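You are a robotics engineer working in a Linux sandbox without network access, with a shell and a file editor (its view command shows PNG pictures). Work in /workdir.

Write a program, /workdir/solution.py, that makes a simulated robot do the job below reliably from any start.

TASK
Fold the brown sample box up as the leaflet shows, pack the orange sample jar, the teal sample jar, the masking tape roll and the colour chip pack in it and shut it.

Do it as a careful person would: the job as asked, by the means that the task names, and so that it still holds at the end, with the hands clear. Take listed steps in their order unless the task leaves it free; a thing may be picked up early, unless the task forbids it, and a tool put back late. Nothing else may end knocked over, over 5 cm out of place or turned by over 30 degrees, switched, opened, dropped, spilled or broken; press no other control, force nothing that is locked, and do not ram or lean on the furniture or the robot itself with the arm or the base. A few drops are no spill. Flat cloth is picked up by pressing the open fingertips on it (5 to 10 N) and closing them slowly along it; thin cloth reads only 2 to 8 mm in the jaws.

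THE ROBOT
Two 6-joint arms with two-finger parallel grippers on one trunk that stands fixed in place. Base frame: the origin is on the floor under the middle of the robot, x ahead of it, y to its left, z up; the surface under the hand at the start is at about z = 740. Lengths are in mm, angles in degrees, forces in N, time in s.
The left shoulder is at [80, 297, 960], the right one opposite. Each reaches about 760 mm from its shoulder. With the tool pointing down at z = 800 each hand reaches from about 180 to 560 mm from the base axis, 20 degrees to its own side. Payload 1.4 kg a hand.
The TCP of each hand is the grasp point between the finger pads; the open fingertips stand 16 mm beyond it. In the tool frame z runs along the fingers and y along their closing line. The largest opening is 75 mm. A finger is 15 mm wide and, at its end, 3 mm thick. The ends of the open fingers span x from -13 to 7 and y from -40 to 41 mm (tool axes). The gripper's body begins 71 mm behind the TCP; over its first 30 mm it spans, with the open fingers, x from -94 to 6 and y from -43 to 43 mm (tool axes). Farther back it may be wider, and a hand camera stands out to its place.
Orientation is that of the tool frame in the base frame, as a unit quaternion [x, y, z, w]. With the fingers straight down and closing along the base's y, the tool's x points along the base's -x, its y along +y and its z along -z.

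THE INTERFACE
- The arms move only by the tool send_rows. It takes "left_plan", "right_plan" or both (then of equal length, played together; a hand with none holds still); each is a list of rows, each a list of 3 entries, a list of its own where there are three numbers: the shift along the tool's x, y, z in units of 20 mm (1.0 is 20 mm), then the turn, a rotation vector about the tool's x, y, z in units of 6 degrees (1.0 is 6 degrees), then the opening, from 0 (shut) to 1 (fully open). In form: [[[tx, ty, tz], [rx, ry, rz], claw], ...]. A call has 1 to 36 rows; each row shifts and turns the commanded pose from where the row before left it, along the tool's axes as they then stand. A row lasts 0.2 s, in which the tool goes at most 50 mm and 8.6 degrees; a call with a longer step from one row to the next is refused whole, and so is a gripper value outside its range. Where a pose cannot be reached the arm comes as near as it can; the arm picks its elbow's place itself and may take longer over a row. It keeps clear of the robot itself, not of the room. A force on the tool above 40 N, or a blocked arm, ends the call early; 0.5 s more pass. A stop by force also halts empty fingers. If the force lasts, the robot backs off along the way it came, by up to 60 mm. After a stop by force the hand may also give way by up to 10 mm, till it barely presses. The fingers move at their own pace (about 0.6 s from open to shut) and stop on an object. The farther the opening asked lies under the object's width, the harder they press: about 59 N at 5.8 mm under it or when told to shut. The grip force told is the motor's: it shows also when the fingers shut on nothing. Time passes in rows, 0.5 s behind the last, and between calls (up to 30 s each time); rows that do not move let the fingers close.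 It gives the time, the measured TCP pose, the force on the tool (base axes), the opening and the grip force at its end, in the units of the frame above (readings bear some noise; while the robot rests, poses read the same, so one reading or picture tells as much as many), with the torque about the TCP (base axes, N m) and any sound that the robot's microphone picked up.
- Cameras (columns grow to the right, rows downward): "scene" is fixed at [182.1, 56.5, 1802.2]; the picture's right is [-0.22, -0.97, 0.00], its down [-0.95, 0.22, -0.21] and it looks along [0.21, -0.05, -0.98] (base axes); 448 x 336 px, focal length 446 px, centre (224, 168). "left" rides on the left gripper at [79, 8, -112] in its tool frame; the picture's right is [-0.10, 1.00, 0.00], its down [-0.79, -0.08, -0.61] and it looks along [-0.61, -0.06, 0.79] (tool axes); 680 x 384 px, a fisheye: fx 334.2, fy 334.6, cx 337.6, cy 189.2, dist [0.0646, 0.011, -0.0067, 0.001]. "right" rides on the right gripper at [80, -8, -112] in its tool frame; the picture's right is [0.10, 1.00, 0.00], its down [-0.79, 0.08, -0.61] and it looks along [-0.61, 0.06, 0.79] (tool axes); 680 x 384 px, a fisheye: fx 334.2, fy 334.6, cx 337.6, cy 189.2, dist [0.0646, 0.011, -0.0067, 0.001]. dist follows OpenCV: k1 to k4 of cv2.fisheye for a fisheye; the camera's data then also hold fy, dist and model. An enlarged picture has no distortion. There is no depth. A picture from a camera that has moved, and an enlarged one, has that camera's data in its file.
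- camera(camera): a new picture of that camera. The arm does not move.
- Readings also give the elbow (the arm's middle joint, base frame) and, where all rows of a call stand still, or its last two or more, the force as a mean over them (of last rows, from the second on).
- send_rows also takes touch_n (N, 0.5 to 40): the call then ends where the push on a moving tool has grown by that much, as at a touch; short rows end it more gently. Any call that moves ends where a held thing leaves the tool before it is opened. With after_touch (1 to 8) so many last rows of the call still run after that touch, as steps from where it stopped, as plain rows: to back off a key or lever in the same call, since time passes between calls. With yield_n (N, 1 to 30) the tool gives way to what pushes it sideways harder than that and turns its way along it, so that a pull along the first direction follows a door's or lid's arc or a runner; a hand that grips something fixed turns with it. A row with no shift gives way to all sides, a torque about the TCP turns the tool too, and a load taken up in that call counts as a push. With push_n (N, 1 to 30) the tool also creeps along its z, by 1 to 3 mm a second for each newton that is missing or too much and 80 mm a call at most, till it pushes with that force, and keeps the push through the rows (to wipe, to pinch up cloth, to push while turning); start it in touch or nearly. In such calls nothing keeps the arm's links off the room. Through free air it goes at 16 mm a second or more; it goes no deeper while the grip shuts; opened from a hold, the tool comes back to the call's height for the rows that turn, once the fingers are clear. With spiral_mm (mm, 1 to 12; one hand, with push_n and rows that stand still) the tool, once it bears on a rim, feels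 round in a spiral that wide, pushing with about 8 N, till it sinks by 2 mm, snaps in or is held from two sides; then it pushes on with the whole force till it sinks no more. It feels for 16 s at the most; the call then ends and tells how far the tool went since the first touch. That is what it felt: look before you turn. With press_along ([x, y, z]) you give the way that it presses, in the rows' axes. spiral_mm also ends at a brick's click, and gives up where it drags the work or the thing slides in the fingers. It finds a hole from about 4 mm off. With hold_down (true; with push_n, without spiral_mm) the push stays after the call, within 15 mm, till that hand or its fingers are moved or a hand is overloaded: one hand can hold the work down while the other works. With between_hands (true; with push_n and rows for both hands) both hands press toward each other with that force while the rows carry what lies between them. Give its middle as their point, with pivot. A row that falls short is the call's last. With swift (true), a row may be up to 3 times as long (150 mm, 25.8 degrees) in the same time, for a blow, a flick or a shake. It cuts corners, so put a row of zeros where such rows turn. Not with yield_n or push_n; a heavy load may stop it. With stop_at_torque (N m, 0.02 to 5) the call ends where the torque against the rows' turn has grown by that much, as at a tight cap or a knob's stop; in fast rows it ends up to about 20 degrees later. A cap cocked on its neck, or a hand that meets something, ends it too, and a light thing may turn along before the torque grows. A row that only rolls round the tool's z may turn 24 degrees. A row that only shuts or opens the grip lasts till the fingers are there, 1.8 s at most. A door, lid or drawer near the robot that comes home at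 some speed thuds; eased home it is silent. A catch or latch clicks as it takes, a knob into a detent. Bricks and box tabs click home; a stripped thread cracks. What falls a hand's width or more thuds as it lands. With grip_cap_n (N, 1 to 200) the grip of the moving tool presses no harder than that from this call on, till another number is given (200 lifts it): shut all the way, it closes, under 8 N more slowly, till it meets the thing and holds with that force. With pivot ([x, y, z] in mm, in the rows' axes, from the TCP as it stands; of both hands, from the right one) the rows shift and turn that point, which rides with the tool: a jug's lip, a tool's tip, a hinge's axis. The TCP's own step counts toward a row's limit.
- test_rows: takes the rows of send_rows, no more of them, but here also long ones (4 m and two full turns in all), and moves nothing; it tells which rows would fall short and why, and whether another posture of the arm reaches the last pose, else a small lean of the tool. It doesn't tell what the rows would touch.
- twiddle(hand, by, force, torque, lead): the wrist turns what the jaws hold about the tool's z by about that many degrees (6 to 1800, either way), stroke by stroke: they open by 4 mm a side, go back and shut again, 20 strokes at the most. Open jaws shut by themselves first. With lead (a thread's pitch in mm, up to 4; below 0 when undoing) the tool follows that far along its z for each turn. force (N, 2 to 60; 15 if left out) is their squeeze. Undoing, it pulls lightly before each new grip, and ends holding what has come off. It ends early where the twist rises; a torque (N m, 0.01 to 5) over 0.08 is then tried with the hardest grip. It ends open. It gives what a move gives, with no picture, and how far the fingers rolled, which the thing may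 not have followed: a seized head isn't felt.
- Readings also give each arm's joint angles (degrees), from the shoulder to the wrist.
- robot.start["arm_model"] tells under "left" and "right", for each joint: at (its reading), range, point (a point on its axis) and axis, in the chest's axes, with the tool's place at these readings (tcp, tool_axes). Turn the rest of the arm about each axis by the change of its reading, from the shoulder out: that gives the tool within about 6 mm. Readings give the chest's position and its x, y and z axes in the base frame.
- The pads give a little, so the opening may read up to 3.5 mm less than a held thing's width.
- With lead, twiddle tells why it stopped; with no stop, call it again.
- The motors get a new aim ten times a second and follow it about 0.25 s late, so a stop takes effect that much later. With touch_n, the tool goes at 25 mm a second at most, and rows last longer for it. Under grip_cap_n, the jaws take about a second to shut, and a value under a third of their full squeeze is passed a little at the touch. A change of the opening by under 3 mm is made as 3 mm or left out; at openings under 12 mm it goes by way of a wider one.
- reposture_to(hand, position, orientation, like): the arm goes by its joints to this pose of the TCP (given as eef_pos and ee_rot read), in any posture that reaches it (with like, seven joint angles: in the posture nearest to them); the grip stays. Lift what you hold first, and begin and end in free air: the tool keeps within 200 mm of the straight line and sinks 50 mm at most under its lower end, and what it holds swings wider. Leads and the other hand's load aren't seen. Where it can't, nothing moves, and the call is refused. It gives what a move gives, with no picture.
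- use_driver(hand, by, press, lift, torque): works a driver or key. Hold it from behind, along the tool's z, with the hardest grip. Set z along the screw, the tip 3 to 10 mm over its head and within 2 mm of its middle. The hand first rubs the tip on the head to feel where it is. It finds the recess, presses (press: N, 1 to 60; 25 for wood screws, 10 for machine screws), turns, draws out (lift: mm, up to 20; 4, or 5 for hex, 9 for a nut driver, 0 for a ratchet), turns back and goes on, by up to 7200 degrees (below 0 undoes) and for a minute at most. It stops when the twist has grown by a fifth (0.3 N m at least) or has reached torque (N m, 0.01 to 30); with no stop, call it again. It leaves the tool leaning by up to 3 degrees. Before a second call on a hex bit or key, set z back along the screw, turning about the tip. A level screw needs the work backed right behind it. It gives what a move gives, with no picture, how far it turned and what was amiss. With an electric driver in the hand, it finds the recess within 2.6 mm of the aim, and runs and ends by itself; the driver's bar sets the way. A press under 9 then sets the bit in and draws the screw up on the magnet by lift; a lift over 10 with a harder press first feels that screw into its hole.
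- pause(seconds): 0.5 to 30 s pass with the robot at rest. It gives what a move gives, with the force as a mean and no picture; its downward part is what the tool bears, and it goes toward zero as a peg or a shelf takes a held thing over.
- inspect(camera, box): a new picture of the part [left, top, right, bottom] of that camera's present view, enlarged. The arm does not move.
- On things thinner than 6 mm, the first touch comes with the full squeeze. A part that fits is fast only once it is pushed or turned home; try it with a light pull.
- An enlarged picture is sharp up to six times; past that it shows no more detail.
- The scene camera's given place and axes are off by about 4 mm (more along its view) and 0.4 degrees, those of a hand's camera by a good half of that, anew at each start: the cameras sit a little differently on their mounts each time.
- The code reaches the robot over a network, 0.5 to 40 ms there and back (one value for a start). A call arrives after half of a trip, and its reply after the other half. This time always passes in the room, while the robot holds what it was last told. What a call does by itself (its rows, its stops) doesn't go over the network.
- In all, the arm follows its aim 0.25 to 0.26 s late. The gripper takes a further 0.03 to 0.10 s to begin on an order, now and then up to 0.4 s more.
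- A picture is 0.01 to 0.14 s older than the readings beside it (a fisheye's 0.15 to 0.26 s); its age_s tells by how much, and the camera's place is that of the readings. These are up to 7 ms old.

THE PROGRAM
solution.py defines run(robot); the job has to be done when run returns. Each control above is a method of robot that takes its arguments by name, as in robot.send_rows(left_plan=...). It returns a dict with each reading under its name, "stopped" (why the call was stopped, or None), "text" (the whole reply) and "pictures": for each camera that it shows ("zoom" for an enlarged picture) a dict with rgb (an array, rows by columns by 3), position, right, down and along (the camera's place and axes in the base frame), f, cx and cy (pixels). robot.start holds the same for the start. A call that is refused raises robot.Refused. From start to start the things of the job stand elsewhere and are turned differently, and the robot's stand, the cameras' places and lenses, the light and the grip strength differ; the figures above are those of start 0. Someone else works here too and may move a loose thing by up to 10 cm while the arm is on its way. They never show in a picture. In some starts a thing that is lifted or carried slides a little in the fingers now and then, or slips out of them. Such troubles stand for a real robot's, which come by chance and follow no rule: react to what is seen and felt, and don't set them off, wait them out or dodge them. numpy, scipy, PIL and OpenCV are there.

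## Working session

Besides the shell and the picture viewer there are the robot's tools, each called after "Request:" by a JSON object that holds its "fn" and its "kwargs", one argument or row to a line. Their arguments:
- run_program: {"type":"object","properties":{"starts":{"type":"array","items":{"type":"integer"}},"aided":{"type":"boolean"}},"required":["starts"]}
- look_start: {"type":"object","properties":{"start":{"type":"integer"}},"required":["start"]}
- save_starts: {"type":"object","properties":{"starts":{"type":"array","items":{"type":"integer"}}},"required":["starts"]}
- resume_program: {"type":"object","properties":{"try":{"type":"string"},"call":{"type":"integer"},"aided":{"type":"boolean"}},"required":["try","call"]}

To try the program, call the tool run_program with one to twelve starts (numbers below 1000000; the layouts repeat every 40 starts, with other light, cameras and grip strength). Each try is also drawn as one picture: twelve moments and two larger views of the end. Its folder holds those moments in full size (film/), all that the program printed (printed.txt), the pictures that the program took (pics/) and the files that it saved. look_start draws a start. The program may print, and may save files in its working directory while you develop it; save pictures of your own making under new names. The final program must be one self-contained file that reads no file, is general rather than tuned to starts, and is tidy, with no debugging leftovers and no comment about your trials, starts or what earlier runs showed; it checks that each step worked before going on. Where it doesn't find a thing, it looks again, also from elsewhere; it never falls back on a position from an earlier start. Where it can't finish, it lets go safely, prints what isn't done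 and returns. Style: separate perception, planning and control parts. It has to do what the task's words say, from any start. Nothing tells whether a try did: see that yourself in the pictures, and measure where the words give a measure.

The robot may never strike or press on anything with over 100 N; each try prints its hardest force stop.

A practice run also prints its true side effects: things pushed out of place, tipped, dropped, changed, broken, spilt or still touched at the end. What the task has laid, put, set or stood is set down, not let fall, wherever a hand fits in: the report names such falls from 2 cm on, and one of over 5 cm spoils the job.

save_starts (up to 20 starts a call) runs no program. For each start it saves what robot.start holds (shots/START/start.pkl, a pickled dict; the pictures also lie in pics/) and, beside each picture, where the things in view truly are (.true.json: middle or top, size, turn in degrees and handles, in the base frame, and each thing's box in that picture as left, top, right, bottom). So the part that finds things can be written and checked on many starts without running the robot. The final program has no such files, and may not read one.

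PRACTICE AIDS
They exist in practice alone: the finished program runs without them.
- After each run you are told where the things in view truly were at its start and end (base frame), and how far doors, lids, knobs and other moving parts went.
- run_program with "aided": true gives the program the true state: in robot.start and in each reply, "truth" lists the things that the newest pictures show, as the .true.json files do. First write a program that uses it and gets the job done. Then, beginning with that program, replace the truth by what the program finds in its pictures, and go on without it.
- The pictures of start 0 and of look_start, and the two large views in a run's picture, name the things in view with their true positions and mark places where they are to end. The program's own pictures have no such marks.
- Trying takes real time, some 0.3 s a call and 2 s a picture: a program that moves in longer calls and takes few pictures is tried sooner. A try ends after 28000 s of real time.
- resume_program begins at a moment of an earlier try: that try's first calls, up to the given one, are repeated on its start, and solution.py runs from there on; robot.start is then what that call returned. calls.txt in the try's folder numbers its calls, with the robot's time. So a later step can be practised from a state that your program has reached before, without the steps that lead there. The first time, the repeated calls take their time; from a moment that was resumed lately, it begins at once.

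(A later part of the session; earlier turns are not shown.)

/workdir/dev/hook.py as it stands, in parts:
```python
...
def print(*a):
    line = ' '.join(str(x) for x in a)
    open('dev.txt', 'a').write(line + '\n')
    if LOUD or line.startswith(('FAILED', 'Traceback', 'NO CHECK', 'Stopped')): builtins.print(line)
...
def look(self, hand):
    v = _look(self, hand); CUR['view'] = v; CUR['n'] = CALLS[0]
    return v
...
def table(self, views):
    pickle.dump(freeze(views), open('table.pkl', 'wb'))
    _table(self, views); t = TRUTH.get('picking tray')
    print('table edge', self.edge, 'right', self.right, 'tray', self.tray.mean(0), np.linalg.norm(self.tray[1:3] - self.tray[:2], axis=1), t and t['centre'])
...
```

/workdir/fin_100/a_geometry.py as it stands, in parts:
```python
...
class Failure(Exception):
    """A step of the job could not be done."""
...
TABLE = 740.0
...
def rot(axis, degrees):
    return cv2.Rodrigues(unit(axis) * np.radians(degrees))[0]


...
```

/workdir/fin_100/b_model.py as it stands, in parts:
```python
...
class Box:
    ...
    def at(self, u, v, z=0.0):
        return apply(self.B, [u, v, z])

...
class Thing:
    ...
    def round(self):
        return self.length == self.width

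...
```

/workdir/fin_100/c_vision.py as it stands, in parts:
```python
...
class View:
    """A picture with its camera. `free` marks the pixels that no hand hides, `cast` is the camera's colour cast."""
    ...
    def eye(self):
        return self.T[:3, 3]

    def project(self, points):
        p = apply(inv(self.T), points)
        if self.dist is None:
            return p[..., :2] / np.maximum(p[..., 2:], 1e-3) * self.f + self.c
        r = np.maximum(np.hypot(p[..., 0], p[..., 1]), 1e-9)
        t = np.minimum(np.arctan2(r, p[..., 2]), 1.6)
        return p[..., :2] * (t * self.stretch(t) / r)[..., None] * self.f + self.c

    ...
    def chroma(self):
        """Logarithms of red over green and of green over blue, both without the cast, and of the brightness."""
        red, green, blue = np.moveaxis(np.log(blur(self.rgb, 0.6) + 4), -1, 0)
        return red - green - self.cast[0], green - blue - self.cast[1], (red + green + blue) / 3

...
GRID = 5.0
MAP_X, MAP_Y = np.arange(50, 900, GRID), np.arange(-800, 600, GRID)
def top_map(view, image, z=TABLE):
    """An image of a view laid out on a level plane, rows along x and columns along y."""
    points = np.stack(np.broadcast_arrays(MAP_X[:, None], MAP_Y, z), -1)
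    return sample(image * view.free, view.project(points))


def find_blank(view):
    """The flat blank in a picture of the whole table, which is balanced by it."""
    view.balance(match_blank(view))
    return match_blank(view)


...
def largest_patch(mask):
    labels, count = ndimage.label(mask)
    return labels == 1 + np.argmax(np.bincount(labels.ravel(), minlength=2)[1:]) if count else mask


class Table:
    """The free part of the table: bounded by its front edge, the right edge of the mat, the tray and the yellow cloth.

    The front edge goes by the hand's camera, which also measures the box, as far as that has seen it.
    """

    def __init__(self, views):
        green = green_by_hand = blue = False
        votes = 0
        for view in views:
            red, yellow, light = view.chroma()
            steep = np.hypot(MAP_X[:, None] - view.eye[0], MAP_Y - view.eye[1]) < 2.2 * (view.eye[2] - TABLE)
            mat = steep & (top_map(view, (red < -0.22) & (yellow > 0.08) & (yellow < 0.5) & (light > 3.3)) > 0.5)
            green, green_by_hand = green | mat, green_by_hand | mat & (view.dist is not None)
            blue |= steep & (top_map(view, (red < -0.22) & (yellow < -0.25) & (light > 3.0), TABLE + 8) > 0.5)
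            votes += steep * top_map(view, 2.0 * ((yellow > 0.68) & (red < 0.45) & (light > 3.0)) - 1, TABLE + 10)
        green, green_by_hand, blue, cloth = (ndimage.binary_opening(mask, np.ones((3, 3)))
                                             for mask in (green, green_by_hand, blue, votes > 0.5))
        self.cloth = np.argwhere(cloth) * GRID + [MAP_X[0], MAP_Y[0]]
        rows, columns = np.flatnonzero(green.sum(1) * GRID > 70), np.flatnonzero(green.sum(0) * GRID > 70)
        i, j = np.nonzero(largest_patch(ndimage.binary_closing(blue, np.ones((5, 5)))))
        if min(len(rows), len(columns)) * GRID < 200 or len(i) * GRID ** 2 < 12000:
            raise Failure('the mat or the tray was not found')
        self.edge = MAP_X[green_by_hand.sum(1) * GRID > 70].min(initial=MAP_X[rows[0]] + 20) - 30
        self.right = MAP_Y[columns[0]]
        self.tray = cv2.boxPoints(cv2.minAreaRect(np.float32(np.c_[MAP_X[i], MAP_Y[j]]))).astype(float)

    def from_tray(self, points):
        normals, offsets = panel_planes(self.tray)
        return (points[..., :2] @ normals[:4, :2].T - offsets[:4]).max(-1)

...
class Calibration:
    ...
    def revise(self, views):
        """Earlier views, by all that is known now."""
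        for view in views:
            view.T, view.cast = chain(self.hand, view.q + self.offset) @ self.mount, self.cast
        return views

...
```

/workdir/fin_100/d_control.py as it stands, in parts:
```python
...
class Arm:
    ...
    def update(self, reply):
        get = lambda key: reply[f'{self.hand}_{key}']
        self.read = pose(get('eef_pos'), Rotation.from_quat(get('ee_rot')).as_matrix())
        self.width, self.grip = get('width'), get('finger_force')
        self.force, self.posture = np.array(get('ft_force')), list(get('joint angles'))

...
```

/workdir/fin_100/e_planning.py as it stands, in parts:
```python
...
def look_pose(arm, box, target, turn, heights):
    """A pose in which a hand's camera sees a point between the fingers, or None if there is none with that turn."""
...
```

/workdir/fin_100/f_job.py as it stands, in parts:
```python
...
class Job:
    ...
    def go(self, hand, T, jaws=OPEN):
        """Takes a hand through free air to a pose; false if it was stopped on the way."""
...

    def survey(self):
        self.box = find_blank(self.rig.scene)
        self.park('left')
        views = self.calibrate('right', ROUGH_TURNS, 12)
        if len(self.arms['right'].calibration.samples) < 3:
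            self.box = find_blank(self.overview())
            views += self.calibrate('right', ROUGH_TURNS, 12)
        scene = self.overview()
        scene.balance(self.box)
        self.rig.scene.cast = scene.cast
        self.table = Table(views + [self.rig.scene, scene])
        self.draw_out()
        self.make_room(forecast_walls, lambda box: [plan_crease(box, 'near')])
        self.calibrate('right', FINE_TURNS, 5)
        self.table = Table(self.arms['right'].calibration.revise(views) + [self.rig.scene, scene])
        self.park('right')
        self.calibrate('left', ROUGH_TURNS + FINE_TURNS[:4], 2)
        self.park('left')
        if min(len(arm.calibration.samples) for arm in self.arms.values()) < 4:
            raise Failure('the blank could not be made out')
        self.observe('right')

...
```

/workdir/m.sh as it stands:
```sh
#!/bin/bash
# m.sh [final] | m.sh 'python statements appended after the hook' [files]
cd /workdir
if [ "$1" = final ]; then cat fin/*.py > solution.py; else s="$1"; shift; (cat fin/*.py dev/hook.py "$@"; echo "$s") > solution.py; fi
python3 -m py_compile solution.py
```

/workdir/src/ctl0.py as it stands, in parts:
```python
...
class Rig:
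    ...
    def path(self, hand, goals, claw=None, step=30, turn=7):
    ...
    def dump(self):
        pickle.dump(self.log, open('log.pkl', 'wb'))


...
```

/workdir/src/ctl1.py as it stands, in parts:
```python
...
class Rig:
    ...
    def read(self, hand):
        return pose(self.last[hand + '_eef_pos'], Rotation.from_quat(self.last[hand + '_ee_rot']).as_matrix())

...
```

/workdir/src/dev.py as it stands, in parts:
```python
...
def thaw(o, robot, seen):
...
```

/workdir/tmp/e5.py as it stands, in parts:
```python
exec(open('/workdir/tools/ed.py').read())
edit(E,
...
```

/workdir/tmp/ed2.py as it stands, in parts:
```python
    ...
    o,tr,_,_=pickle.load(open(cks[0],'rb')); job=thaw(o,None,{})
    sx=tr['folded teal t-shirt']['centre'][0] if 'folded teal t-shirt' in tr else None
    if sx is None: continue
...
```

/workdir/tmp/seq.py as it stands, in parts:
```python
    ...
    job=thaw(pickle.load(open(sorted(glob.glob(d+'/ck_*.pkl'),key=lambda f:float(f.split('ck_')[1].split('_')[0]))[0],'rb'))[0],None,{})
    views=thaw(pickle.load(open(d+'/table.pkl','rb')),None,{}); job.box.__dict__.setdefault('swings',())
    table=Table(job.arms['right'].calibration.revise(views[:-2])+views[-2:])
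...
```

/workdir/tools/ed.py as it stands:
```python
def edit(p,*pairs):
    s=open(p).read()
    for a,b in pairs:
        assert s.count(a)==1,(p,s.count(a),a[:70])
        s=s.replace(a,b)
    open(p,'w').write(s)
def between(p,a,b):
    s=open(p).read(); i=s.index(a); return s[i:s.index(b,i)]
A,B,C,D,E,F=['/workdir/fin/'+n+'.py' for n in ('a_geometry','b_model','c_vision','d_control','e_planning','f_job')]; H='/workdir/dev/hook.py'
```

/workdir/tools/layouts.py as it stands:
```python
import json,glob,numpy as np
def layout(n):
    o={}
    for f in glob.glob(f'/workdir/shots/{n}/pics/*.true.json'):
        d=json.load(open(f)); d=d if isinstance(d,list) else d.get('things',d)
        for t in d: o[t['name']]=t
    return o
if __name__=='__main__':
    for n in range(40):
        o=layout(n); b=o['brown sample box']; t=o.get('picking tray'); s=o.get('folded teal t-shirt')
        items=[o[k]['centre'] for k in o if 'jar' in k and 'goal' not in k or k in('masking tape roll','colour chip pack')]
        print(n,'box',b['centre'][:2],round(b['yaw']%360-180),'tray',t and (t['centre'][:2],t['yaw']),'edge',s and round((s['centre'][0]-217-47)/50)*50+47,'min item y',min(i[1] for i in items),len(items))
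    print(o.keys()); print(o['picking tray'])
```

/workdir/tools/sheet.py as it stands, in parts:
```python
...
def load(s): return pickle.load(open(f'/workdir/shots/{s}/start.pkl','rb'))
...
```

```bash
cd /workdir && cat > tmp/t264.py <<'EOF'
exec(open('/workdir/tools/f.py').read())
import json
def ld(f):
    p=json.load(open(f[:-4]+'.json')); p['rgb']=cv2.imread(f)[...,::-1].copy(); return p
d='/workdir/runs/'+sys.argv[1]+'/pics/'
ims=[]
for n in ('000_scene','023_scene'):
    view=View(ld(d+n+'.png')); box=find_blank(view); print(box.place, view.cast*100)
    red,yellow,light=view.chroma()
    steep = np.hypot(MAP_X[:, None] - view.eye[0], MAP_Y - view.eye[1]) < 2.2 * (view.eye[2] - TABLE)
    g=(red < -0.22) & (yellow > 0.08) & (yellow < 0.5) & (light > 3.3); b=(red < -0.22) & (yellow < -0.25) & (light > 3.0)
    mat=ndimage.binary_opening(steep&(top_map(view,g)>0.5),np.ones((3,3))); blue=ndimage.binary_opening(steep&(top_map(view,b,TABLE+8)>0.5),np.ones((3,3)))
    print((mat.sum(1)*GRID>70).sum()*GRID,(mat.sum(0)*GRID>70).sum()*GRID, largest_patch(ndimage.binary_closing(blue, np.ones((5, 5)))).sum()*25)
    for name,pt in (('mat',[450,-590,740]),('mat2',[350,-300,740]),('tray',[478,132,745])):
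        px=view.project(np.array(pt,float)).astype(int); print(name,[round(float(a[px[1]-2:px[1]+3,px[0]-2:px[0]+3].mean()),2) for a in (red,yellow,light)])
    im=view.rgb.copy(); im[g]=(0,255,0); im[b]=(0,0,255); ims.append(np.hstack([view.rgb,im]))
cv2.imwrite('/workdir/tmp/s.png',np.vstack(ims)[...,::-1])
EOF
python3 tmp/t264.py 100_start264
```

```text
(np.float64(520.0), np.float64(-190.0), np.float64(-4.0)) [-2.2 -0.6]
410.0 240.0 1150
mat [-0.32, 0.14, 4.6]
mat2 [0.04, 0.04, 4.4]
tray [-0.21, -0.23, 4.52]
(np.float64(520.0), np.float64(-190.0), np.float64(-4.0)) [-2.1 -0.1]
410.0 310.0 925
mat [-0.31, 0.14, 4.59]
mat2 [-0.32, 0.14, 4.47]
tray [-0.21, -0.25, 4.55]
```

View /workdir/tmp/s.png

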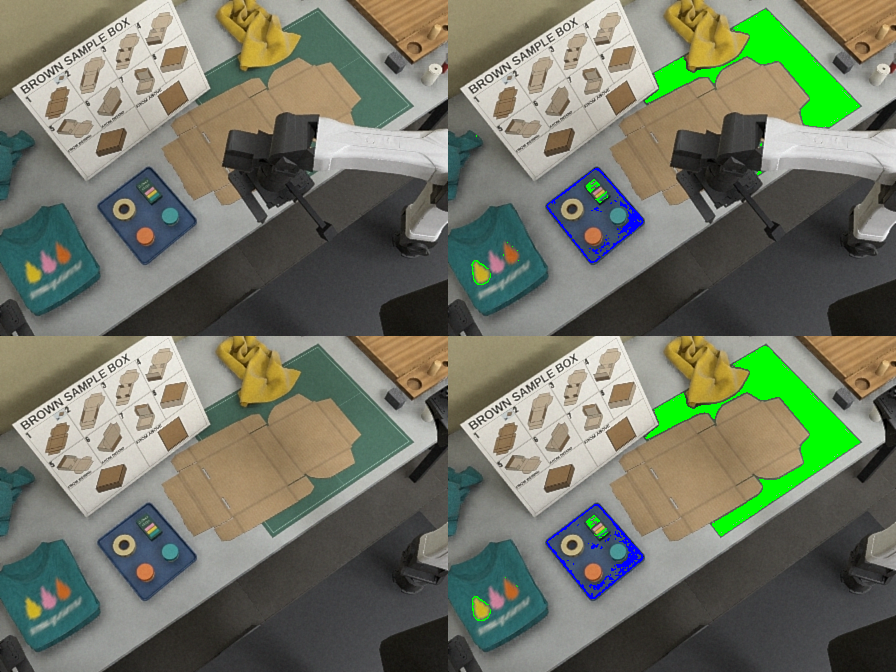

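Request:
{"fn": "save_starts", "kwargs": {
  "starts": [2024,2064,2104,2144,2184,2224,2001,2002,2003,2004,2005,2006,2007,2008,2009,2010,2011,2012,2013,2014]
}}

```text
shots/2024: start.pkl, pics/000_scene.true.json, pics/000_right.true.json, pics/000_left.true.json
shots/2064: start.pkl, pics/000_scene.true.json, pics/000_right.true.json, pics/000_left.true.json
shots/2104: start.pkl, pics/000_scene.true.json, pics/000_right.true.json, pics/000_left.true.json
shots/2144: start.pkl, pics/000_scene.true.json, pics/000_right.true.json, pics/000_left.true.json
shots/2184: start.pkl, pics/000_scene.true.json, pics/000_right.true.json, pics/000_left.true.json
shots/2224: start.pkl, pics/000_scene.true.json, pics/000_right.true.json, pics/000_left.true.json
shots/2001: start.pkl, pics/000_scene.true.json, pics/000_right.true.json, pics/000_left.true.json
shots/2002: start.pkl, pics/000_scene.true.json, pics/000_right.true.json, pics/000_left.true.json
shots/2003: start.pkl, pics/000_scene.true.json, pics/000_right.true.json, pics/000_left.true.json
shots/2004: start.pkl, pics/000_scene.true.json, pics/000_right.true.json, pics/000_left.true.json
shots/2005: start.pkl, pics/000_scene.true.json, pics/000_right.true.json, pics/000_left.true.json
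shots/2006: start.pkl, pics/000_scene.true.json, pics/000_right.true.json, pics/000_left.true.json
shots/2007: start.pkl, pics/000_scene.true.json, pics/000_right.true.json, pics/000_left.true.json
shots/2008: start.pkl, pics/000_scene.true.json, pics/000_right.true.json, pics/000_left.true.json
shots/2009: start.pkl, pics/000_scene.true.json, pics/000_right.true.json, pics/000_left.true.json
shots/2010: start.pkl, pics/000_scene.true.json, pics/000_right.true.json, pics/000_left.true.json
shots/2011: start.pkl, pics/000_scene.true.json, pics/000_right.true.json, pics/000_left.true.json
shots/2012: start.pkl, pics/000_scene.true.json, pics/000_right.true.json, pics/000_left.true.json
shots/2013: start.pkl, pics/000_scene.true.json, pics/000_right.true.json, pics/000_left.true.json
shots/2014: start.pkl, pics/000_scene.true.json, pics/000_right.true.json, pics/000_left.true.json
```

Request:
{"fn": "save_starts", "kwargs": {
  "starts": [2015,2016,2017,2018,2019,2020,2021,2022,2023,2025,2026,2027,2028,2029,2030,2031,2032,2033,2034,2035]
}}

```text
shots/2015: start.pkl, pics/000_scene.true.json, pics/000_right.true.json, pics/000_left.true.json
shots/2016: start.pkl, pics/000_scene.true.json, pics/000_right.true.json, pics/000_left.true.json
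shots/2017: start.pkl, pics/000_scene.true.json, pics/000_right.true.json, pics/000_left.true.json
shots/2018: start.pkl, pics/000_scene.true.json, pics/000_right.true.json, pics/000_left.true.json
shots/2019: start.pkl, pics/000_scene.true.json, pics/000_right.true.json, pics/000_left.true.json
shots/2020: start.pkl, pics/000_scene.true.json, pics/000_right.true.json, pics/000_left.true.json
shots/2021: start.pkl, pics/000_scene.true.json, pics/000_right.true.json, pics/000_left.true.json
shots/2022: start.pkl, pics/000_scene.true.json, pics/000_right.true.json, pics/000_left.true.json
shots/2023: start.pkl, pics/000_scene.true.json, pics/000_right.true.json, pics/000_left.true.json
shots/2025: start.pkl, pics/000_scene.true.json, pics/000_right.true.json, pics/000_left.true.json
shots/2026: start.pkl, pics/000_scene.true.json, pics/000_right.true.json, pics/000_left.true.json
shots/2027: start.pkl, pics/000_scene.true.json, pics/000_right.true.json, pics/000_left.true.json
shots/2028: start.pkl, pics/000_scene.true.json, pics/000_right.true.json, pics/000_left.true.json
shots/2029: start.pkl, pics/000_scene.true.json, pics/000_right.true.json, pics/000_left.true.json
shots/2030: start.pkl, pics/000_scene.true.json, pics/000_right.true.json, pics/000_left.true.json
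shots/2031: start.pkl, pics/000_scene.true.json, pics/000_right.true.json, pics/000_left.true.json
shots/2032: start.pkl, pics/000_scene.true.json, pics/000_right.true.json, pics/000_left.true.json
shots/2033: start.pkl, pics/000_scene.true.json, pics/000_right.true.json, pics/000_left.true.json
shots/2034: start.pkl, pics/000_scene.true.json, pics/000_right.true.json, pics/000_left.true.json
shots/2035: start.pkl, pics/000_scene.true.json, pics/000_right.true.json, pics/000_left.true.json
```

```bash
cd /workdir && ls shots | wc -l; ls shots/1000/pics; python3 -c "
import json
t=json.load(open('shots/1000/pics/000_scene.true.json')); print(type(t)); print(str(t)[:700])"; sed -n 395,447p fin/c_vision.py
```

```text
120
000_left.json
000_left.png
000_left.true.json
000_right.json
000_right.png
000_right.true.json
000_scene.json
000_scene.png
000_scene.true.json
<class 'dict'>
{'time_s': 0.0, 'things': [{'name': 'brown sample box', 'centre': [478.0, -85.0, 741.0], 'size': [183.0, 173.0, 3.0], 'yaw': -155.0, 'tilt': 0, 'foot_top_z': [740.0, 743.0], 'box': [231, 215, 325, 250]}, {'name': 'orange sample jar', 'centre': [434.0, 301.0, 759.0], 'size': [39.0, 39.0, 30.0], 'yaw': -90.0, 'tilt': 0, 'foot_top_z': [744.0, 774.0], 'box': [148, 281, 175, 311]}, {'name': 'brown sample box inside', 'top': [479.0, -86.0, 743.0], 'size': [156.0, 136.0], 'yaw': -155.0}, {'name': 'teal sample jar', 'centre': [434.0, 225.0, 759.0], 'size': [39.0, 39.0, 30.0], 'yaw': -90.0, 'tilt': 0, 'foot_top_z': [744.0, 774.0], 'box': [185, 265, 209, 292]}, {'name': 'masking tape roll', 'centre': 
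        """How far sets of points reach beyond the free part, at the back or toward the tray."""
        return np.maximum(points[..., 0] - self.edge - 380, 28 - self.from_tray(points)).max(-1)

    def clearance(self, points):
        """About how far the nearest of some points is from what lies to the left of the tray."""
        return np.maximum(self.tray[:, 1].max() + 12 - points[:, 1], points[:, 2] - TABLE - 68).min()


PAINTS = {'orange': (0.62, 0.9, 0.17, 0.4), 'teal': (-0.95, 0.0, 0.35, 0.14), 'cream': (0.1, 0.32, 0.08, 0.13),
          'yellow': (0.15, 1.3, 0.16, 0.45), 'pink': (0.42, -0.13, 0.16, 0.16)}


def paint_map(paint, red, yellow, light):
    """How much a map shows of a paint on a top face, which is brighter than the sides next to it, however vivid it is."""
    usual_red, usual_yellow, red_range, yellow_range = PAINTS[paint]
    like = ramp(np.hypot((red.clip(-1, 0.68) - usual_red) / red_range, (yellow.clip(-1, 1.15) - usual_yellow) / yellow_range), 2, 1)
    brightest = ndimage.maximum_filter(blur(light * (like > 0.5), 1.5), 31)
    return like * ramp(light - brightest, -0.4, -0.15)


def pattern_kernel(thing, paint, turn, step, foot):
    """Weights with which one paint counts around the middle of a thing's top; its side, down to the foot, is left out."""
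    x, y = np.mgrid[-24:25, -24:25] * step
    a, b, r, kernel = x * cos(turn) + y * sin(turn), y * cos(turn) - x * sin(turn), np.hypot(x, y), 0
    down = np.clip((x * foot[0] + y * foot[1]) / (foot @ foot + 1e-9), 0, 1)
    side = (np.hypot(x - down * foot[0], y - down * foot[1]) < thing.width / 2) & (r > thing.width / 2)
    for _, weight, shape in (part for part in thing.pattern if part[0] == paint):
        if len(shape) == 2:
            depth = np.where(side, -step, np.minimum(r - shape[0], shape[1] - r))
        else:
            depth = np.minimum(shape[1] / 2 - abs(a - shape[0]), shape[2] / 2 - abs(b))
        region = ramp(depth, -step / 2, step / 2)
        kernel = kernel + weight * region / region.sum()
    return kernel


def seek_thing(view, thing, box, middle, reach):
    """The best match of a thing's top within a reach of a point: its merit, up to 1, and the thing's pose."""
    step, floor = 1.5, TABLE + CARD
    span = (np.arange(3 * int(reach / 2.25 + 16)) + 0.5) * step - reach - 36
    points = np.stack(np.broadcast_arrays(middle[0] + span[:, None], middle[1] + span, floor + thing.height), -1)
    pixels = view.project(points)
    unhidden = first_hit(box.poses(), view.eye, points[1::3, 1::3].reshape(-1, 3))[0] > 1
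    free = sample(view.free, pixels) * unhidden.reshape(len(span) // 3, -1).repeat(3, 0).repeat(3, 1)
    chroma = [sample(image, pixels) for image in view.chroma()]
    maps = {part[0]: np.float32(paint_map(part[0], *chroma) * free + 0.25 * (1 - free)) for part in thing.pattern}
    found, foot = [], (view.eye - middle)[:2] * thing.height / (view.eye[2] - floor)
    for turn in (0,) if thing.round else range(0, 360, 4):
        merit = sum(cv2.filter2D(image, -1, pattern_kernel(thing, paint, turn, step, foot)) for paint, image in maps.items())
        index = np.unravel_index(merit.argmax(), merit.shape)
        found.append((merit[index], turn, pose([*points[index][:2], floor], rot(Z, turn))))
    return max(found, key=lambda entry: entry[:2])[::2]
```

```bash
cd /workdir && cat > tmp/col.py <<'EOF'
exec(open('/workdir/tools/f.py').read())
import json,os,re
def ld(f):
    p=json.load(open(f[:-4]+'.json')); p['rgb']=cv2.imread(f)[...,::-1].copy(); return p
lay={}
for s in glob.glob('/workdir/shots/*'):
    n=int(s.split('/')[-1]); T={}
    for f in glob.glob(s+'/pics/*.true.json'):
        for t in json.load(open(f))['things']: T.setdefault(t['name'],t)
    lay.setdefault(n%40,{}).update(T)
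print(lay[0]['picking tray'], [k for k in lay[0]][:40] if 0 else '')
data={}
for s in glob.glob('/workdir/shots/*'):
    n=int(s.split('/')[-1]); data[n]=pickle.load(open(s+'/start.pkl','rb'))['pictures']['scene']
for d in sorted(glob.glob('/workdir/runs/09[2-9]_start*')+glob.glob('/workdir/runs/1??_start*')):
    n=int(d.split('start')[-1])
    if n not in data and os.path.exists(d+'/pics/000_scene.png'): data[n]=ld(d+'/pics/000_scene.png')
out={}
for n,p in sorted(data.items()):
    view=View(p); box=find_blank(view); b=lay[n%40]['brown sample box']
    out[n]=(p,view.cast,np.array(box.place))
    e=np.array(box.place)-[*b['centre'][:2],(b['yaw']%360)-180]
    if abs(e[:2]).max()>20 or abs(e[2])>4: print('blank off',n,e)
pickle.dump((lay,out),open('/workdir/tmp/col.pkl','wb')); print(len(out))
EOF
time python3 tmp/col.py
```

```text
{'name': 'picking tray', 'centre': [482.0, 263.0, 747.0], 'size': [170.0, 200.0, 14.0], 'yaw': -90.0, 'tilt': 0, 'foot_top_z': [740.0, 754.0], 'box': [81, 112, 154, 201]} 
blank off 2020 [ 10. -38.  -1.]
blank off 2028 [  2. -27.  -1.]
179
real	1m18.808s
user	1m16.541s
sys	0m1.540s
```

```bash
cd /workdir && cat > tmp/col2.py <<'EOF'
exec(open('/workdir/tools/f.py').read())
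np.set_printoptions(precision=2)
lay,out=pickle.load(open('/workdir/tmp/col.pkl','rb'))
P=np.stack(np.broadcast_arrays(MAP_X[:,None],MAP_Y),-1)
rows=[]
for n,(p,cast,place) in out.items():
    view=View(p,cast); L=lay[n%40]; t=L['picking tray']
    ch=[top_map(view,a,TABLE+5) for a in view.chroma()]; ok=top_map(view,view.free)>0.99
    q=(P-t['centre'][:2])@rot(Z,t['yaw'])[:2,:2]; dd=np.maximum(abs(q[...,0])-85,abs(q[...,1])-100)
    ins=ok&(dd<-12)&(ch[0]<-0.08)&(ch[1]<-0.08)
    for k in ('orange sample jar','teal sample jar','masking tape roll','colour chip pack'):
        if k in L: ins&=np.linalg.norm(P-L[k]['centre'][:2],axis=-1)>42
    ring=ok&(dd>12)&(dd<25)&(ch[2]>4.3)&(ch[0]<0.1)&(ch[0]>-0.3)
    mat=ndimage.binary_erosion(ok&(ch[0]<-0.13)&(ch[1]>0.03)&(ch[1]<0.5)&(ch[2]>3.3)&(P[...,1]<t['centre'][1]-120),np.ones((3,3)))
    f=lambda a,m,q: np.percentile(a[m],q) if m.sum()>30 else np.nan
    rows.append([n,f(ch[0],ins,80),f(ch[1],ins,80),f(ch[2],ins,20),f(ch[0],ring,20),f(ch[1],ring,20),f(ch[0],mat,90),f(ch[1],mat,10),f(ch[2],mat,10)])
rows=np.array(rows)
print('tray r y l | table r y | mat r y l'); print(np.nanpercentile(rows[:,1:],[0,2,10,50,90,98,100],axis=0))
print(rows[np.argsort(-np.nan_to_num(rows[:,1],nan=-9))[:6]]); print(rows[np.argsort(-np.nan_to_num(rows[:,6],nan=-9))[:6]])
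EOF
python3 tmp/col2.py
```

```text
Traceback (most recent call last):
  File "/workdir/tmp/col2.py", line 7, in <module>
    view=View(p,cast); L=lay[n%40]; t=L['picking tray']
                                      ~^^^^^^^^^^^^^^^^
KeyError: 'picking tray'
```

```bash
cd /workdir && cat > tmp/fixlay.py <<'EOF'
exec(open('/workdir/tools/f.py').read())
lay,out=pickle.load(open('/workdir/tmp/col.pkl','rb'))
o=lay[0]['orange sample jar']; t=lay[0]['picking tray']; d=(np.subtract(t['centre'],o['centre']))@rot(Z,o['yaw'])
for k,L in lay.items():
    if 'picking tray' not in L:
        o=L['orange sample jar']; L['picking tray']={'centre':list(o['centre']+rot(Z,o['yaw'])@d),'yaw':o['yaw']}; print(k,end=' ')
pickle.dump((lay,out),open('/workdir/tmp/col.pkl','wb'))
EOF
python3 tmp/fixlay.py; python3 tmp/col2.py
```

```text
9 23 20 14 30 33 5 22 26 12 32 1 36 15 7 tray r y l | table r y | mat r y l
[[-0.34 -0.31  3.77 -0.03 -0.01 -0.32  0.11  3.79]
 [-0.34 -0.3   3.89 -0.01 -0.01 -0.31  0.12  4.05]
 [-0.31 -0.29  4.02 -0.    0.   -0.3   0.13  4.22]
 [-0.22 -0.25  4.21  0.01  0.02 -0.29  0.14  4.38]
 [-0.18 -0.22  4.39  0.01  0.03 -0.27  0.15  4.54]
 [-0.17 -0.2   4.48  0.02  0.04 -0.26  0.15  4.62]
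 [-0.15 -0.18  4.53  0.02  0.04 -0.25  0.15  4.67]]
[[   6.     -0.15   -0.18    4.04    0.01    0.03   -0.28    0.14    4.33]
 [2016.     -0.16   -0.19    3.97    0.01   -0.     -0.29    0.12    4.07]
 [2025.     -0.16   -0.21    4.41    0.02    0.03   -0.26    0.15    4.4 ]
 [1019.     -0.17   -0.19    4.05    0.      0.01   -0.28    0.13    4.24]
 [1014.     -0.17   -0.21    4.42    0.01    0.03   -0.27    0.13    4.43]
 [ 190.     -0.17   -0.21    4.24    0.01    0.01   -0.27    0.11    4.38]]
[[2006.     -0.21   -0.26    4.41    0.01    0.03   -0.25    0.13    4.43]
 [2028.     -0.2    -0.23    4.36   -0.01    0.02   -0.25    0.14    4.24]
 [ 250.     -0.2    -0.25    4.24    0.01    0.02   -0.25    0.12    4.35]
 [1001.     -0.2    -0.25    4.27   -0.      0.01   -0.25    0.13    4.31]
 [2025.     -0.16   -0.21    4.41    0.02    0.03   -0.26    0.15    4.4 ]
 [1004.     -0.24   -0.26    4.34    0.01    0.02   -0.26    0.14    4.53]]
```

```bash
cd /workdir && cat > tmp/e6.py <<'EOF'
exec(open('/workdir/tools/ed.py').read())
edit(C,
("(red < -0.22) & (yellow > 0.08) & (yellow < 0.5) & (light > 3.3)", "(red < -0.18) & (yellow > 0.07) & (yellow < 0.5) & (light > 3.3)"),
("(red < -0.22) & (yellow < -0.25) & (light > 3.0), TABLE + 8)", "(red < -0.11) & (yellow < 0.3 * red - 0.1) & (light > 3.0), TABLE + 8)"),
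)
EOF
python3 tmp/e6.py; cat > tmp/col3.py <<'EOF'
exec(open('/workdir/tools/f.py').read())
import os
lay,out=pickle.load(open('/workdir/tmp/col.pkl','rb'))
def ld(f):
    p=json.load(open(f[:-4]+'.json')); p['rgb']=cv2.imread(f)[...,::-1].copy(); return p
def rate(n,views):
    L=lay[n%40]; t=L['picking tray']
    try: tb=Table(views)
    except Failure: return [n]+[np.nan]*4
    q=(tb.tray-t['centre'][:2])@rot(Z,t['yaw'])[:2,:2]; over=np.maximum(abs(q[:,0])-85,abs(q[:,1])-100).max()
    true=np.array([[a*85,b*100] for a in (1,-1) for b in (1,-1)])@rot(Z,t['yaw'])[:2,:2].T+t['centre'][:2]
    sh=L.get('folded teal t-shirt',{'centre':[np.nan]*2})['centre']
    return [n,over,tb.from_tray(true).max(),tb.edge-50*np.round((sh[0]-220)/50),tb.right-50*np.round((sh[1]-28)/50)]
sets={'start scene':[(n,[View(p,c)]) for n,(p,c,_) in out.items()],'full':[],'parked':[]}
for d in sorted(glob.glob('/workdir/runs/09[2-9]_start*')+glob.glob('/workdir/runs/1??_start*')):
    n=int(d.split('start')[-1])
    if os.path.exists(d+'/table.pkl'): sets['full'].append((n,thaw(pickle.load(open(d+'/table.pkl','rb')),None,{})))
    fs=sorted(glob.glob(d+'/pics/*_scene.png'))
    if len(fs)>1: sets['parked'].append((n,[View(ld(fs[1]),out[n][1])]))
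for src in ('fin_100','fin'):
    s=open(f'/workdir/{src}/c_vision.py').read(); exec(s[s.index('class Table'):s.index('PAINTS =')])
    for k,v in sets.items():
        r=np.array([rate(*x) for x in v]); print(src,k,len(r),'fail',np.isnan(r[:,1]).sum(),'over/under/edge/right pct0,10,50,90,100:',*[np.nanpercentile(r[:,i],[0,10,50,90,100]).round() for i in range(1,5)])
        print('    bad',[tuple(int(y) for y in x[:3]) for x in r if x[1]>25 or (k!='start scene' and x[2]>20)], 'nf',[int(x[0]) for x in r if np.isnan(x[1])] if k!='start scene' else '')
EOF
python3 tmp/col3.py
```

```text
fin_100 start scene 179 fail 121 over/under/edge/right pct0,10,50,90,100: [-3.  2.  8. 15. 34.] [ 4.  7. 14. 22. 66.] [ 10.  15.  25.  35. 195.] [-1000.  -990.  -980.  -970.  -965.]
    bad [(25, 33, 61), (35, 31, 64)] nf 
fin_100 full 48 fail 0 over/under/edge/right pct0,10,50,90,100: [ 5.  9. 15. 25. 85.] [ -3.  -1.   3.  14. 103.] [-25. -19.  -5.  19.  40.] [-1000.  -990.  -985.  -976.  -970.]
    bad [(11, 38, 4), (21, 84, 103), (62, 25, 15), (72, 16, 25), (183, 25, 0)] nf []
fin_100 parked 60 fail 30 over/under/edge/right pct0,10,50,90,100: [-0.  1.  4. 11. 15.] [ 4.  6. 11. 19. 22.] [  5.  15.  25. 186. 210.] [-1000.  -985.  -975.  -969.  -960.]
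    bad [(75, 14, 20), (160, 7, 22), (201, 3, 20)] nf [62, 65, 67, 68, 69, 72, 76, 120, 121, 123, 127, 130, 137, 140, 157, 163, 173, 174, 180, 186, 190, 205, 218, 221, 245, 247, 249, 250, 264, 274]
fin start scene 179 fail 25 over/under/edge/right pct0,10,50,90,100: [ 1.  3.  9. 16. 32.] [ 1.  4.  9. 18. 57.] [  5.  15.  22.  30. 195.] [-1035.  -990.  -980.  -970.  -920.]
    bad [(124, 31, 56), (216, 28, 40), (2020, 32, 32)] nf 
fin full 48 fail 0 over/under/edge/right pct0,10,50,90,100: [ 8. 12. 17. 26. 34.] [-6. -3.  1.  7. 20.] [-25. -20.  -5.  15.  25.] [-1005.  -994.  -985.  -980.  -970.]
    bad [(11, 33, -2), (21, 33, 5), (62, 30, 10), (67, 26, 20), (68, 26, 0), (71, 27, 5)] nf []
fin parked 60 fail 9 over/under/edge/right pct0,10,50,90,100: [ 1.  3.  7. 14. 18.] [ 1.  4.  8. 15. 25.] [  5.  15.  25. 139. 200.] [-1005.  -985.  -980.  -965.  -950.]
    bad [(62, 8, 25)] nf [65, 68, 120, 123, 137, 173, 218, 221, 249]
```

```bash
cd /workdir && cat > tmp/e7.py <<'EOF'
exec(open('/workdir/tools/ed.py').read())
edit(F,
('''    def survey(self):
''','''    def map_table(self, views, scenes):
        """Maps the table from the right hand's and the scene camera's pictures; if they do not suffice, the hand looks round."""
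        arm = self.arms['right']
        for spot in ((0, 330), (0, 220), (-60, -250), (-60, 0)):
            with contextlib.suppress(Failure):
                return Table(arm.calibration.revise(views) + scenes)
            for yaw in (0, 60):
                T = look_pose(arm, self.box, self.box.at(*spot), (yaw, 0, 0), (220, 160))
                if T is not None and self.go('right', T):
                    views.append(self.rig.look('right'))
        return Table(views + scenes)

    def survey(self):
'''),
("self.table = Table(views + [self.rig.scene, scene])", "self.table = self.map_table(views, [self.rig.scene, scene])"),
("self.table = Table(self.arms['right'].calibration.revise(views) + [self.rig.scene, scene])", "self.table = self.map_table(views, [self.rig.scene, scene])"),
)
EOF
python3 tmp/e7.py; cat dev/hook.py | sed -n 1,200p | grep -n "STOP\|table\|def " | head -50
```

```text
7:def print(*a):
14:def myname(n): return _NAMES.get(n) or n.replace('right', 'near').replace('left', 'far').replace('lid wing', 'wing').replace('lid ', '')
15:def short(n): return ''.join(w[0] for w in n.split()) if ' ' in n else n
16:def true_angles(fresh=False):
20:def peek(label=''):
23:def true_box():
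26:def call(self, control, **a):
41:def freeze(o):
47:def thaw(o, robot, seen):
56:def checkpoint(job, index):
60:def look(self, hand):
64:def remember(kind, args, fit=None):
69:def errs(box):
73:def locate(self, box, loose, ranges, earlier=(), held=False):
80:def flat(self, box, wide):
87:def align(self, box):
95:def cal(self, hand, *a):
100:def act(self, planner, *a, **k):
102:    print('%d-%d' % (n, CALLS[0]), planner.__name__[5:], *[np.array(Box(x).place).round() if isinstance(x, np.ndarray) and x.shape == (4, 4) else x for x in a if not hasattr(x, '__dict__') and not isinstance(x, list)], 'room %.0f cost %.0f' % (p.room(self.arms[p.hand].calibration.offset), p.cost + 2 * p.shortfall), CUR.get('align'), '' if r else 'STOPPED')
107:def seek_thing(view, thing, box, middle, reach):
113:def carry_out(self, plan):
120:def watch(self):
126:def dip(self, dips):
132:def fail(self, text):
137:def stand(self, forecast, name, *a):
142:def best(self, plans):
145:_table = Table.__init__
146:def table(self, views):
147:    pickle.dump(freeze(views), open('table.pkl', 'wb'))
148:    _table(self, views); t = TRUTH.get('picking tray')
149:    print('table edge', self.edge, 'right', self.right, 'tray', self.tray.mean(0), np.linalg.norm(self.tray[1:3] - self.tray[:2], axis=1), t and t['centre'])
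150:Table.__init__ = table
151:KEEP = True; VERBOSE = PROFILE = False; STOP = None; T0 = time.time(); EXTRA = None
152:def run(robot):
175:            if step.__name__ == STOP: break
182:            if not EXTRA and STOP is None: job.let_go()
```

```bash
cd /workdir && cat > dev/force_look.py <<'EOF'
_tb = Table.__init__; _cnt = [0]
def _tb2(self, views):
    _cnt[0] += 1
    _tb(self, views)
    if _cnt[0] <= 4: raise Failure('forced')
Table.__init__ = _tb2
EOF
./m.sh "STOP='survey'" dev/force_look.py
```

```text
(no output)
```

Request:
{"fn": "run_program", "kwargs": {
  "starts": [264,21,2020],
  "aided": true
}}

```text
start 264: the program ran to its end; ended at 0 s after 0 calls; force stops 0; side effects: none; picture: runs/103_start264/film.png
truly, at the start (base frame, mm): brown sample box middle [518.0, -185.0, 741.0], turned 177.0 degrees; orange sample jar middle [426.0, 165.0, 759.0], turned -84.0 degrees; brown sample box inside top [518.0, -187.0, 743.0], turned 177.0 degrees; teal sample jar middle [434.0, 89.0, 759.0], turned -84.0 degrees; masking tape roll middle [516.0, 173.0, 753.0], turned -174.0 degrees; colour chip pack middle [524.0, 97.0, 753.0], turned -84.0 degrees; brown sample box right front ear middle [406.0, -66.0, 741.0], turned to -0.0 degrees (shut 90.0, open 0.0); brown sample box right side middle [400.0, -178.0, 741.0], turned to 0.0 degrees (shut 90.0, open 0.0); folded teal t-shirt middle [514.0, 378.0, 792.0], turned -90.0 degrees; folded teal t-shirt middle [527.0, 377.0, 771.0], turned -89.0 degrees; folded teal t-shirt middle [518.0, 380.0, 750.0], turned -91.0 degrees; brown sample box right back ear middle [394.0, -291.0, 741.0], turned to 0.0 degrees (shut 90.0, open 0.0); brown sample box front wall middle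 [524.0, -72.0, 741.0], turned to -0.0 degrees (shut 90.0, open 0.0); brown sample box wall top middle [526.0, -42.0, 741.0], turned to -0.0 degrees (shut 90.0, open 0.0); brown sample box inner wall middle [527.0, -13.0, 741.0], turned to -0.0 degrees (shut 90.0, open 0.0); picking tray middle [478.0, 132.0, 747.0], turned -84.0 degrees
truly, at the end (base frame, mm): brown sample box middle [518.0, -185.0, 741.0], turned 177.0 degrees; orange sample jar middle [426.0, 165.0, 759.0], turned -84.0 degrees; brown sample box inside top [518.0, -187.0, 743.0], turned 177.0 degrees; teal sample jar middle [434.0, 89.0, 759.0], turned -84.0 degrees; masking tape roll middle [516.0, 173.0, 753.0], turned -174.0 degrees; colour chip pack middle [524.0, 97.0, 753.0], turned -84.0 degrees; brown sample box right front ear middle [406.0, -66.0, 741.0], turned to -0.0 degrees (shut 90.0, open 0.0); brown sample box right side middle [400.0, -178.0, 741.0], turned to 0.0 degrees (shut 90.0, open 0.0); folded teal t-shirt middle [514.0, 378.0, 792.0], turned -90.0 degrees; folded teal t-shirt middle [527.0, 377.0, 771.0], turned -89.0 degrees; folded teal t-shirt middle [518.0, 380.0, 750.0], turned -91.0 degrees; brown sample box right back ear middle [394.0, -291.0, 741.0], turned to 0.0 degrees (shut 90.0, open 0.0); brown sample box front wall middle [524.0, -72.0, 741.0], turned to -0.0 degrees (shut 90.0, open 0.0); brown sample box wall top middle [526.0, -42.0, 741.0], turned to -0.0 degrees (shut 90.0, open 0.0); brown sample box inner wall middle [527.0, -13.0, 741.0], turned to -0.0 degrees (shut 90.0, open 0.0); picking tray middle [478.0, 132.0, 747.0], turned -84.0 degrees
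truly, parts that move: brown sample box right front ear turns from 90 (shut) to 0 (open) degrees: -0 at the start, -0 to -0 on the way, -0 at the end; brown sample box right side turns from 90 (shut) to 0 (open) degrees: 0 at the start, 0 to 0 on the way, 0 at the end; brown sample box right back ear turns from 90 (shut) to 0 (open) degrees: 0 at the start, 0 to 0 on the way, 0 at the end; brown sample box front wall turns from 90 (shut) to 0 (open) degrees: -0 at the start, -0 to -0 on the way, -0 at the end; brown sample box wall top turns from 90 (shut) to 0 (open) degrees: -0 at the start, -0 to -0 on the way, -0 at the end; brown sample box inner wall turns from 90 (shut) to 0 (open) degrees: -0 at the start, -0 to -0 on the way, -0 at the end

start 21: the program ran to its end; ended at 0 s after 0 calls; force stops 0; side effects: none; picture: runs/103_start21/film.png
truly, at the start (base frame, mm): brown sample box middle [396.0, -242.0, 741.0], turned 157.0 degrees; orange sample jar middle [322.0, 130.0, 759.0], turned -85.0 degrees; brown sample box inside top [395.0, -243.0, 743.0], turned 157.0 degrees; teal sample jar middle [329.0, 55.0, 759.0], turned -85.0 degrees; masking tape roll middle [412.0, 136.0, 753.0], turned -175.0 degrees; colour chip pack middle [418.0, 61.0, 753.0], turned -85.0 degrees; folded teal t-shirt middle [414.0, 328.0, 792.0], turned -90.0 degrees; brown sample box right front ear middle [330.0, -92.0, 741.0], turned to -0.0 degrees (shut 90.0, open 0.0); brown sample box right side middle [287.0, -196.0, 741.0], turned to 0.0 degrees (shut 90.0, open 0.0); folded teal t-shirt middle [427.0, 327.0, 771.0], turned -89.0 degrees; brown sample box front wall middle [439.0, -137.0, 741.0], turned to -0.0 degrees (shut 90.0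, open 0.0); folded teal t-shirt middle [418.0, 330.0, 750.0], turned -91.0 degrees; brown sample box wall top middle [451.0, -109.0, 741.0], turned to -0.0 degrees (shut 90.0, open 0.0); brown sample box inner wall middle [462.0, -82.0, 741.0], turned to -0.0 degrees (shut 90.0, open 0.0); brown sample box right back ear middle [243.0, -300.0, 741.0], turned to 0.0 degrees (shut 90.0, open 0.0); brown sample box back wall middle [352.0, -346.0, 741.0], turned to -0.0 degrees (shut 90.0, open 0.0)
truly, at the end (base frame, mm): brown sample box middle [396.0, -242.0, 741.0], turned 157.0 degrees; orange sample jar middle [322.0, 130.0, 759.0], turned -85.0 degrees; brown sample box inside top [395.0, -243.0, 743.0], turned 157.0 degrees; teal sample jar middle [329.0, 55.0, 759.0], turned -85.0 degrees; masking tape roll middle [412.0, 136.0, 753.0], turned -175.0 degrees; colour chip pack middle [418.0, 61.0, 753.0], turned -85.0 degrees; folded teal t-shirt middle [414.0, 328.0, 792.0], turned -90.0 degrees; brown sample box right front ear middle [330.0, -92.0, 741.0], turned to -0.0 degrees (shut 90.0, open 0.0); brown sample box right side middle [287.0, -196.0, 741.0], turned to 0.0 degrees (shut 90.0, open 0.0); folded teal t-shirt middle [427.0, 327.0, 771.0], turned -89.0 degrees; brown sample box front wall middle [439.0, -137.0, 741.0], turned to -0.0 degrees (shut 90.0, open 0.0); folded teal t-shirt middle [418.0, 330.0, 750.0], turned -91.0 degrees; brown sample box wall top middle [451.0, -109.0, 741.0], turned to -0.0 degrees (shut 90.0, open 0.0); brown sample box inner wall middle [462.0, -82.0, 741.0], turned to -0.0 degrees (shut 90.0, open 0.0); brown sample box right back ear middle [243.0, -300.0, 741.0], turned to 0.0 degrees (shut 90.0, open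 0.0); brown sample box back wall middle [352.0, -346.0, 741.0], turned to -0.0 degrees (shut 90.0, open 0.0)
truly, parts that move: brown sample box right front ear turns from 90 (shut) to 0 (open) degrees: -0 at the start, -0 to -0 on the way, -0 at the end; brown sample box right side turns from 90 (shut) to 0 (open) degrees: 0 at the start, 0 to 0 on the way, 0 at the end; brown sample box front wall turns from 90 (shut) to 0 (open) degrees: -0 at the start, -0 to -0 on the way, -0 at the end; brown sample box wall top turns from 90 (shut) to 0 (open) degrees: -0 at the start, -0 to -0 on the way, -0 at the end; brown sample box inner wall turns from 90 (shut) to 0 (open) degrees: -0 at the start, -0 to -0 on the way, -0 at the end; brown sample box right back ear turns from 90 (shut) to 0 (open) degrees: 0 at the start, 0 to 0 on the way, 0 at the end; brown sample box back wall turns from 90 (shut) to 0 (open) degrees: -0 at the start, -0 to -0 on the way, -0 at the end

start 2020: the program ran to its end; ended at 0 s after 0 calls; force stops 0; side effects: none; picture: runs/103_start2020/film.png
truly, at the start (base frame, mm): brown sample box middle [290.0, -302.0, 741.0], turned -159.0 degrees; orange sample jar middle [326.0, 49.0, 759.0], turned -74.0 degrees; brown sample box inside top [290.0, -303.0, 743.0], turned -159.0 degrees; teal sample jar middle [346.0, -24.0, 759.0], turned -74.0 degrees; masking tape roll middle [413.0, 71.0, 753.0], turned -164.0 degrees; colour chip pack middle [433.0, -2.0, 753.0], turned -74.0 degrees; folded teal t-shirt middle [364.0, 278.0, 792.0], turned -90.0 degrees; brown sample box left side middle [400.0, -260.0, 741.0], turned to 0.0 degrees (shut 90.0, open 0.0); folded teal t-shirt middle [377.0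, 277.0, 771.0], turned -89.0 degrees; brown sample box front wall middle [250.0, -196.0, 741.0], turned to -0.0 degrees (shut 90.0, open 0.0); brown sample box back wall middle [330.0, -408.0, 741.0], turned to -0.0 degrees (shut 90.0, open 0.0); folded teal t-shirt middle [368.0, 280.0, 750.0], turned -91.0 degrees; brown sample box left front ear middle [360.0, -155.0, 741.0], turned to -0.0 degrees (shut 90.0, open 0.0); brown sample box wall top middle [239.0, -168.0, 741.0], turned to 0.0 degrees (shut 90.0, open 0.0); brown sample box right side middle [179.0, -344.0, 741.0], turned to 0.0 degrees (shut 90.0, open 0.0); brown sample box left back ear middle [440.0, -365.0, 741.0], turned to 0.0 degrees (shut 90.0, open 0.0)
truly, at the end (base frame, mm): brown sample box middle [290.0, -302.0, 741.0], turned -159.0 degrees; orange sample jar middle [326.0, 49.0, 759.0], turned -74.0 degrees; brown sample box inside top [290.0, -303.0, 743.0], turned -159.0 degrees; teal sample jar middle [346.0, -24.0, 759.0], turned -74.0 degrees; masking tape roll middle [413.0, 71.0, 753.0], turned -164.0 degrees; colour chip pack middle [433.0, -2.0, 753.0], turned -74.0 degrees; folded teal t-shirt middle [364.0, 278.0, 792.0], turned -90.0 degrees; brown sample box left side middle [400.0, -260.0, 741.0], turned to 0.0 degrees (shut 90.0, open 0.0); folded teal t-shirt middle [377.0, 277.0, 771.0], turned -89.0 degrees; brown sample box front wall middle [250.0, -196.0, 741.0], turned to -0.0 degrees (shut 90.0, open 0.0); brown sample box back wall middle [330.0, -408.0, 741.0], turned to -0.0 degrees (shut 90.0, open 0.0); folded teal t-shirt middle [368.0, 280.0, 750.0], turned -91.0 degrees; brown sample box left front ear middle [360.0, -155.0, 741.0], turned to -0.0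 degrees (shut 90.0, open 0.0); brown sample box wall top middle [239.0, -168.0, 741.0], turned to 0.0 degrees (shut 90.0, open 0.0); brown sample box right side middle [179.0, -344.0, 741.0], turned to 0.0 degrees (shut 90.0, open 0.0); brown sample box left back ear middle [440.0, -365.0, 741.0], turned to 0.0 degrees (shut 90.0, open 0.0)
truly, parts that move: brown sample box left side turns from 90 (shut) to 0 (open) degrees: 0 at the start, 0 to 0 on the way, 0 at the end; brown sample box front wall turns from 90 (shut) to 0 (open) degrees: -0 at the start, -0 to -0 on the way, -0 at the end; brown sample box back wall turns from 90 (shut) to 0 (open) degrees: -0 at the start, -0 to -0 on the way, -0 at the end; brown sample box left front ear turns from 90 (shut) to 0 (open) degrees: -0 at the start, -0 to -0 on the way, -0 at the end; brown sample box wall top turns from 90 (shut) to 0 (open) degrees: 0 at the start, 0 to 0 on the way, 0 at the end; brown sample box right side turns from 90 (shut) to 0 (open) degrees: 0 at the start, 0 to 0 on the way, 0 at the end; brown sample box left back ear turns from 90 (shut) to 0 (open) degrees: 0 at the start, 0 to 0 on the way, 0 at the end
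```

```bash
cd /workdir && for s in 264 21 2020; do echo == $s; grep -v "^cal" runs/101_start$s/dev.txt | cut -c1-150 | head -30; ls runs/101_start$s/pics/*.png | xargs -n1 basename | head -20 | tr '\n' ' '; done; ./m.sh final
```

```text
== 264
== 21
== 2020grep: runs/101_start264/dev.txt: No such file or directory
ls: cannot access 'runs/101_start264/pics/*.png': No such file or directory
basename: missing operand
Try 'basename --help' for more information.
grep: runs/101_start21/dev.txt: No such file or directory
ls: cannot access 'runs/101_start21/pics/*.png': No such file or directory
basename: missing operand
Try 'basename --help' for more information.
grep: runs/101_start2020/dev.txt: No such file or directory
ls: cannot access 'runs/101_start2020/pics/*.png': No such file or directory
basename: missing operand
Try 'basename --help' for more information.
```

```bash
cd /workdir; cat runs/103_start264/dev.txt | tail -12 | cut -c1-200; sed -n 151,190p dev/hook.py
```

```text
cpu 0 real 0
KEEP = True; VERBOSE = PROFILE = False; STOP = None; T0 = time.time(); EXTRA = None
def run(robot):
    first = 0
    if robot.start['t'] > 1:
        files = [f for f in glob.glob('/workdir/runs/*/ck_%.1f_*.pkl' % robot.start['t'])]
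        for f in sorted(files, key=os.path.getmtime)[::-1]:
            o, t, n, first = pickle.load(open(f, 'rb')); job = thaw(o, robot, {})
            if np.linalg.norm(job.arms['right'].read[:3, 3] - robot.start['right_eef_pos']) + np.linalg.norm(job.arms['left'].read[:3, 3] - robot.start['left_eef_pos']) < 3: break
        else: print('NO CHECKPOINT', robot.start['t'], files); return
        TRUTH.update(t); CALLS[0] = n
        for a in job.arms.values(): a.__dict__.setdefault('gain', 1.0)
        job.box.__dict__.setdefault('swings', ())
        if hasattr(job, 'scene'):
            job.rig.scene = job.__dict__.pop('scene'); job.rig.scene.cast = np.subtract(job.rig.scene.brown, BROWN)
            for a in job.arms.values(): a.calibration.casts = [np.subtract(b, BROWN) for b in a.calibration.browns]; a.view.cast = a.calibration.cast; a.grip = 0
    else:
        job = Job(robot)
        for t in robot.start.get('truth', []): TRUTH[t['name'].replace('brown sample box ', '')] = dict(t, call=0)
    CUR['job'] = job
    if PROFILE:
        import cProfile; prof = cProfile.Profile(time.process_time); prof.enable()
    try:
        if EXTRA: return EXTRA(job)
        for index, (step, name) in list(enumerate(job.steps()))[first:]:
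            if step.__name__ == STOP: break
            CUR['index'] = index
            job.attempt(step); job.rig.call('pause', seconds=0.5); checkpoint(job, index + 1)
    except Failure as e: print('FAILED in', step.__name__ if not EXTRA else 'extra', e)
    except Exception: print(traceback.format_exc()[-1200:])
    finally:
        try:
            if not EXTRA and STOP is None: job.let_go()
        finally:
            if PROFILE: prof.disable(); prof.dump_stats('prof.out')
            print('cpu %.0f real %.0f' % (time.process_time(), time.time() - T0))
            pickle.dump(LOG, open('log.pkl', 'wb'))
```

```bash
cd /workdir && ./m.sh "STOP='fold_sides'" dev/force_look.py
```

```text
(no output)
```

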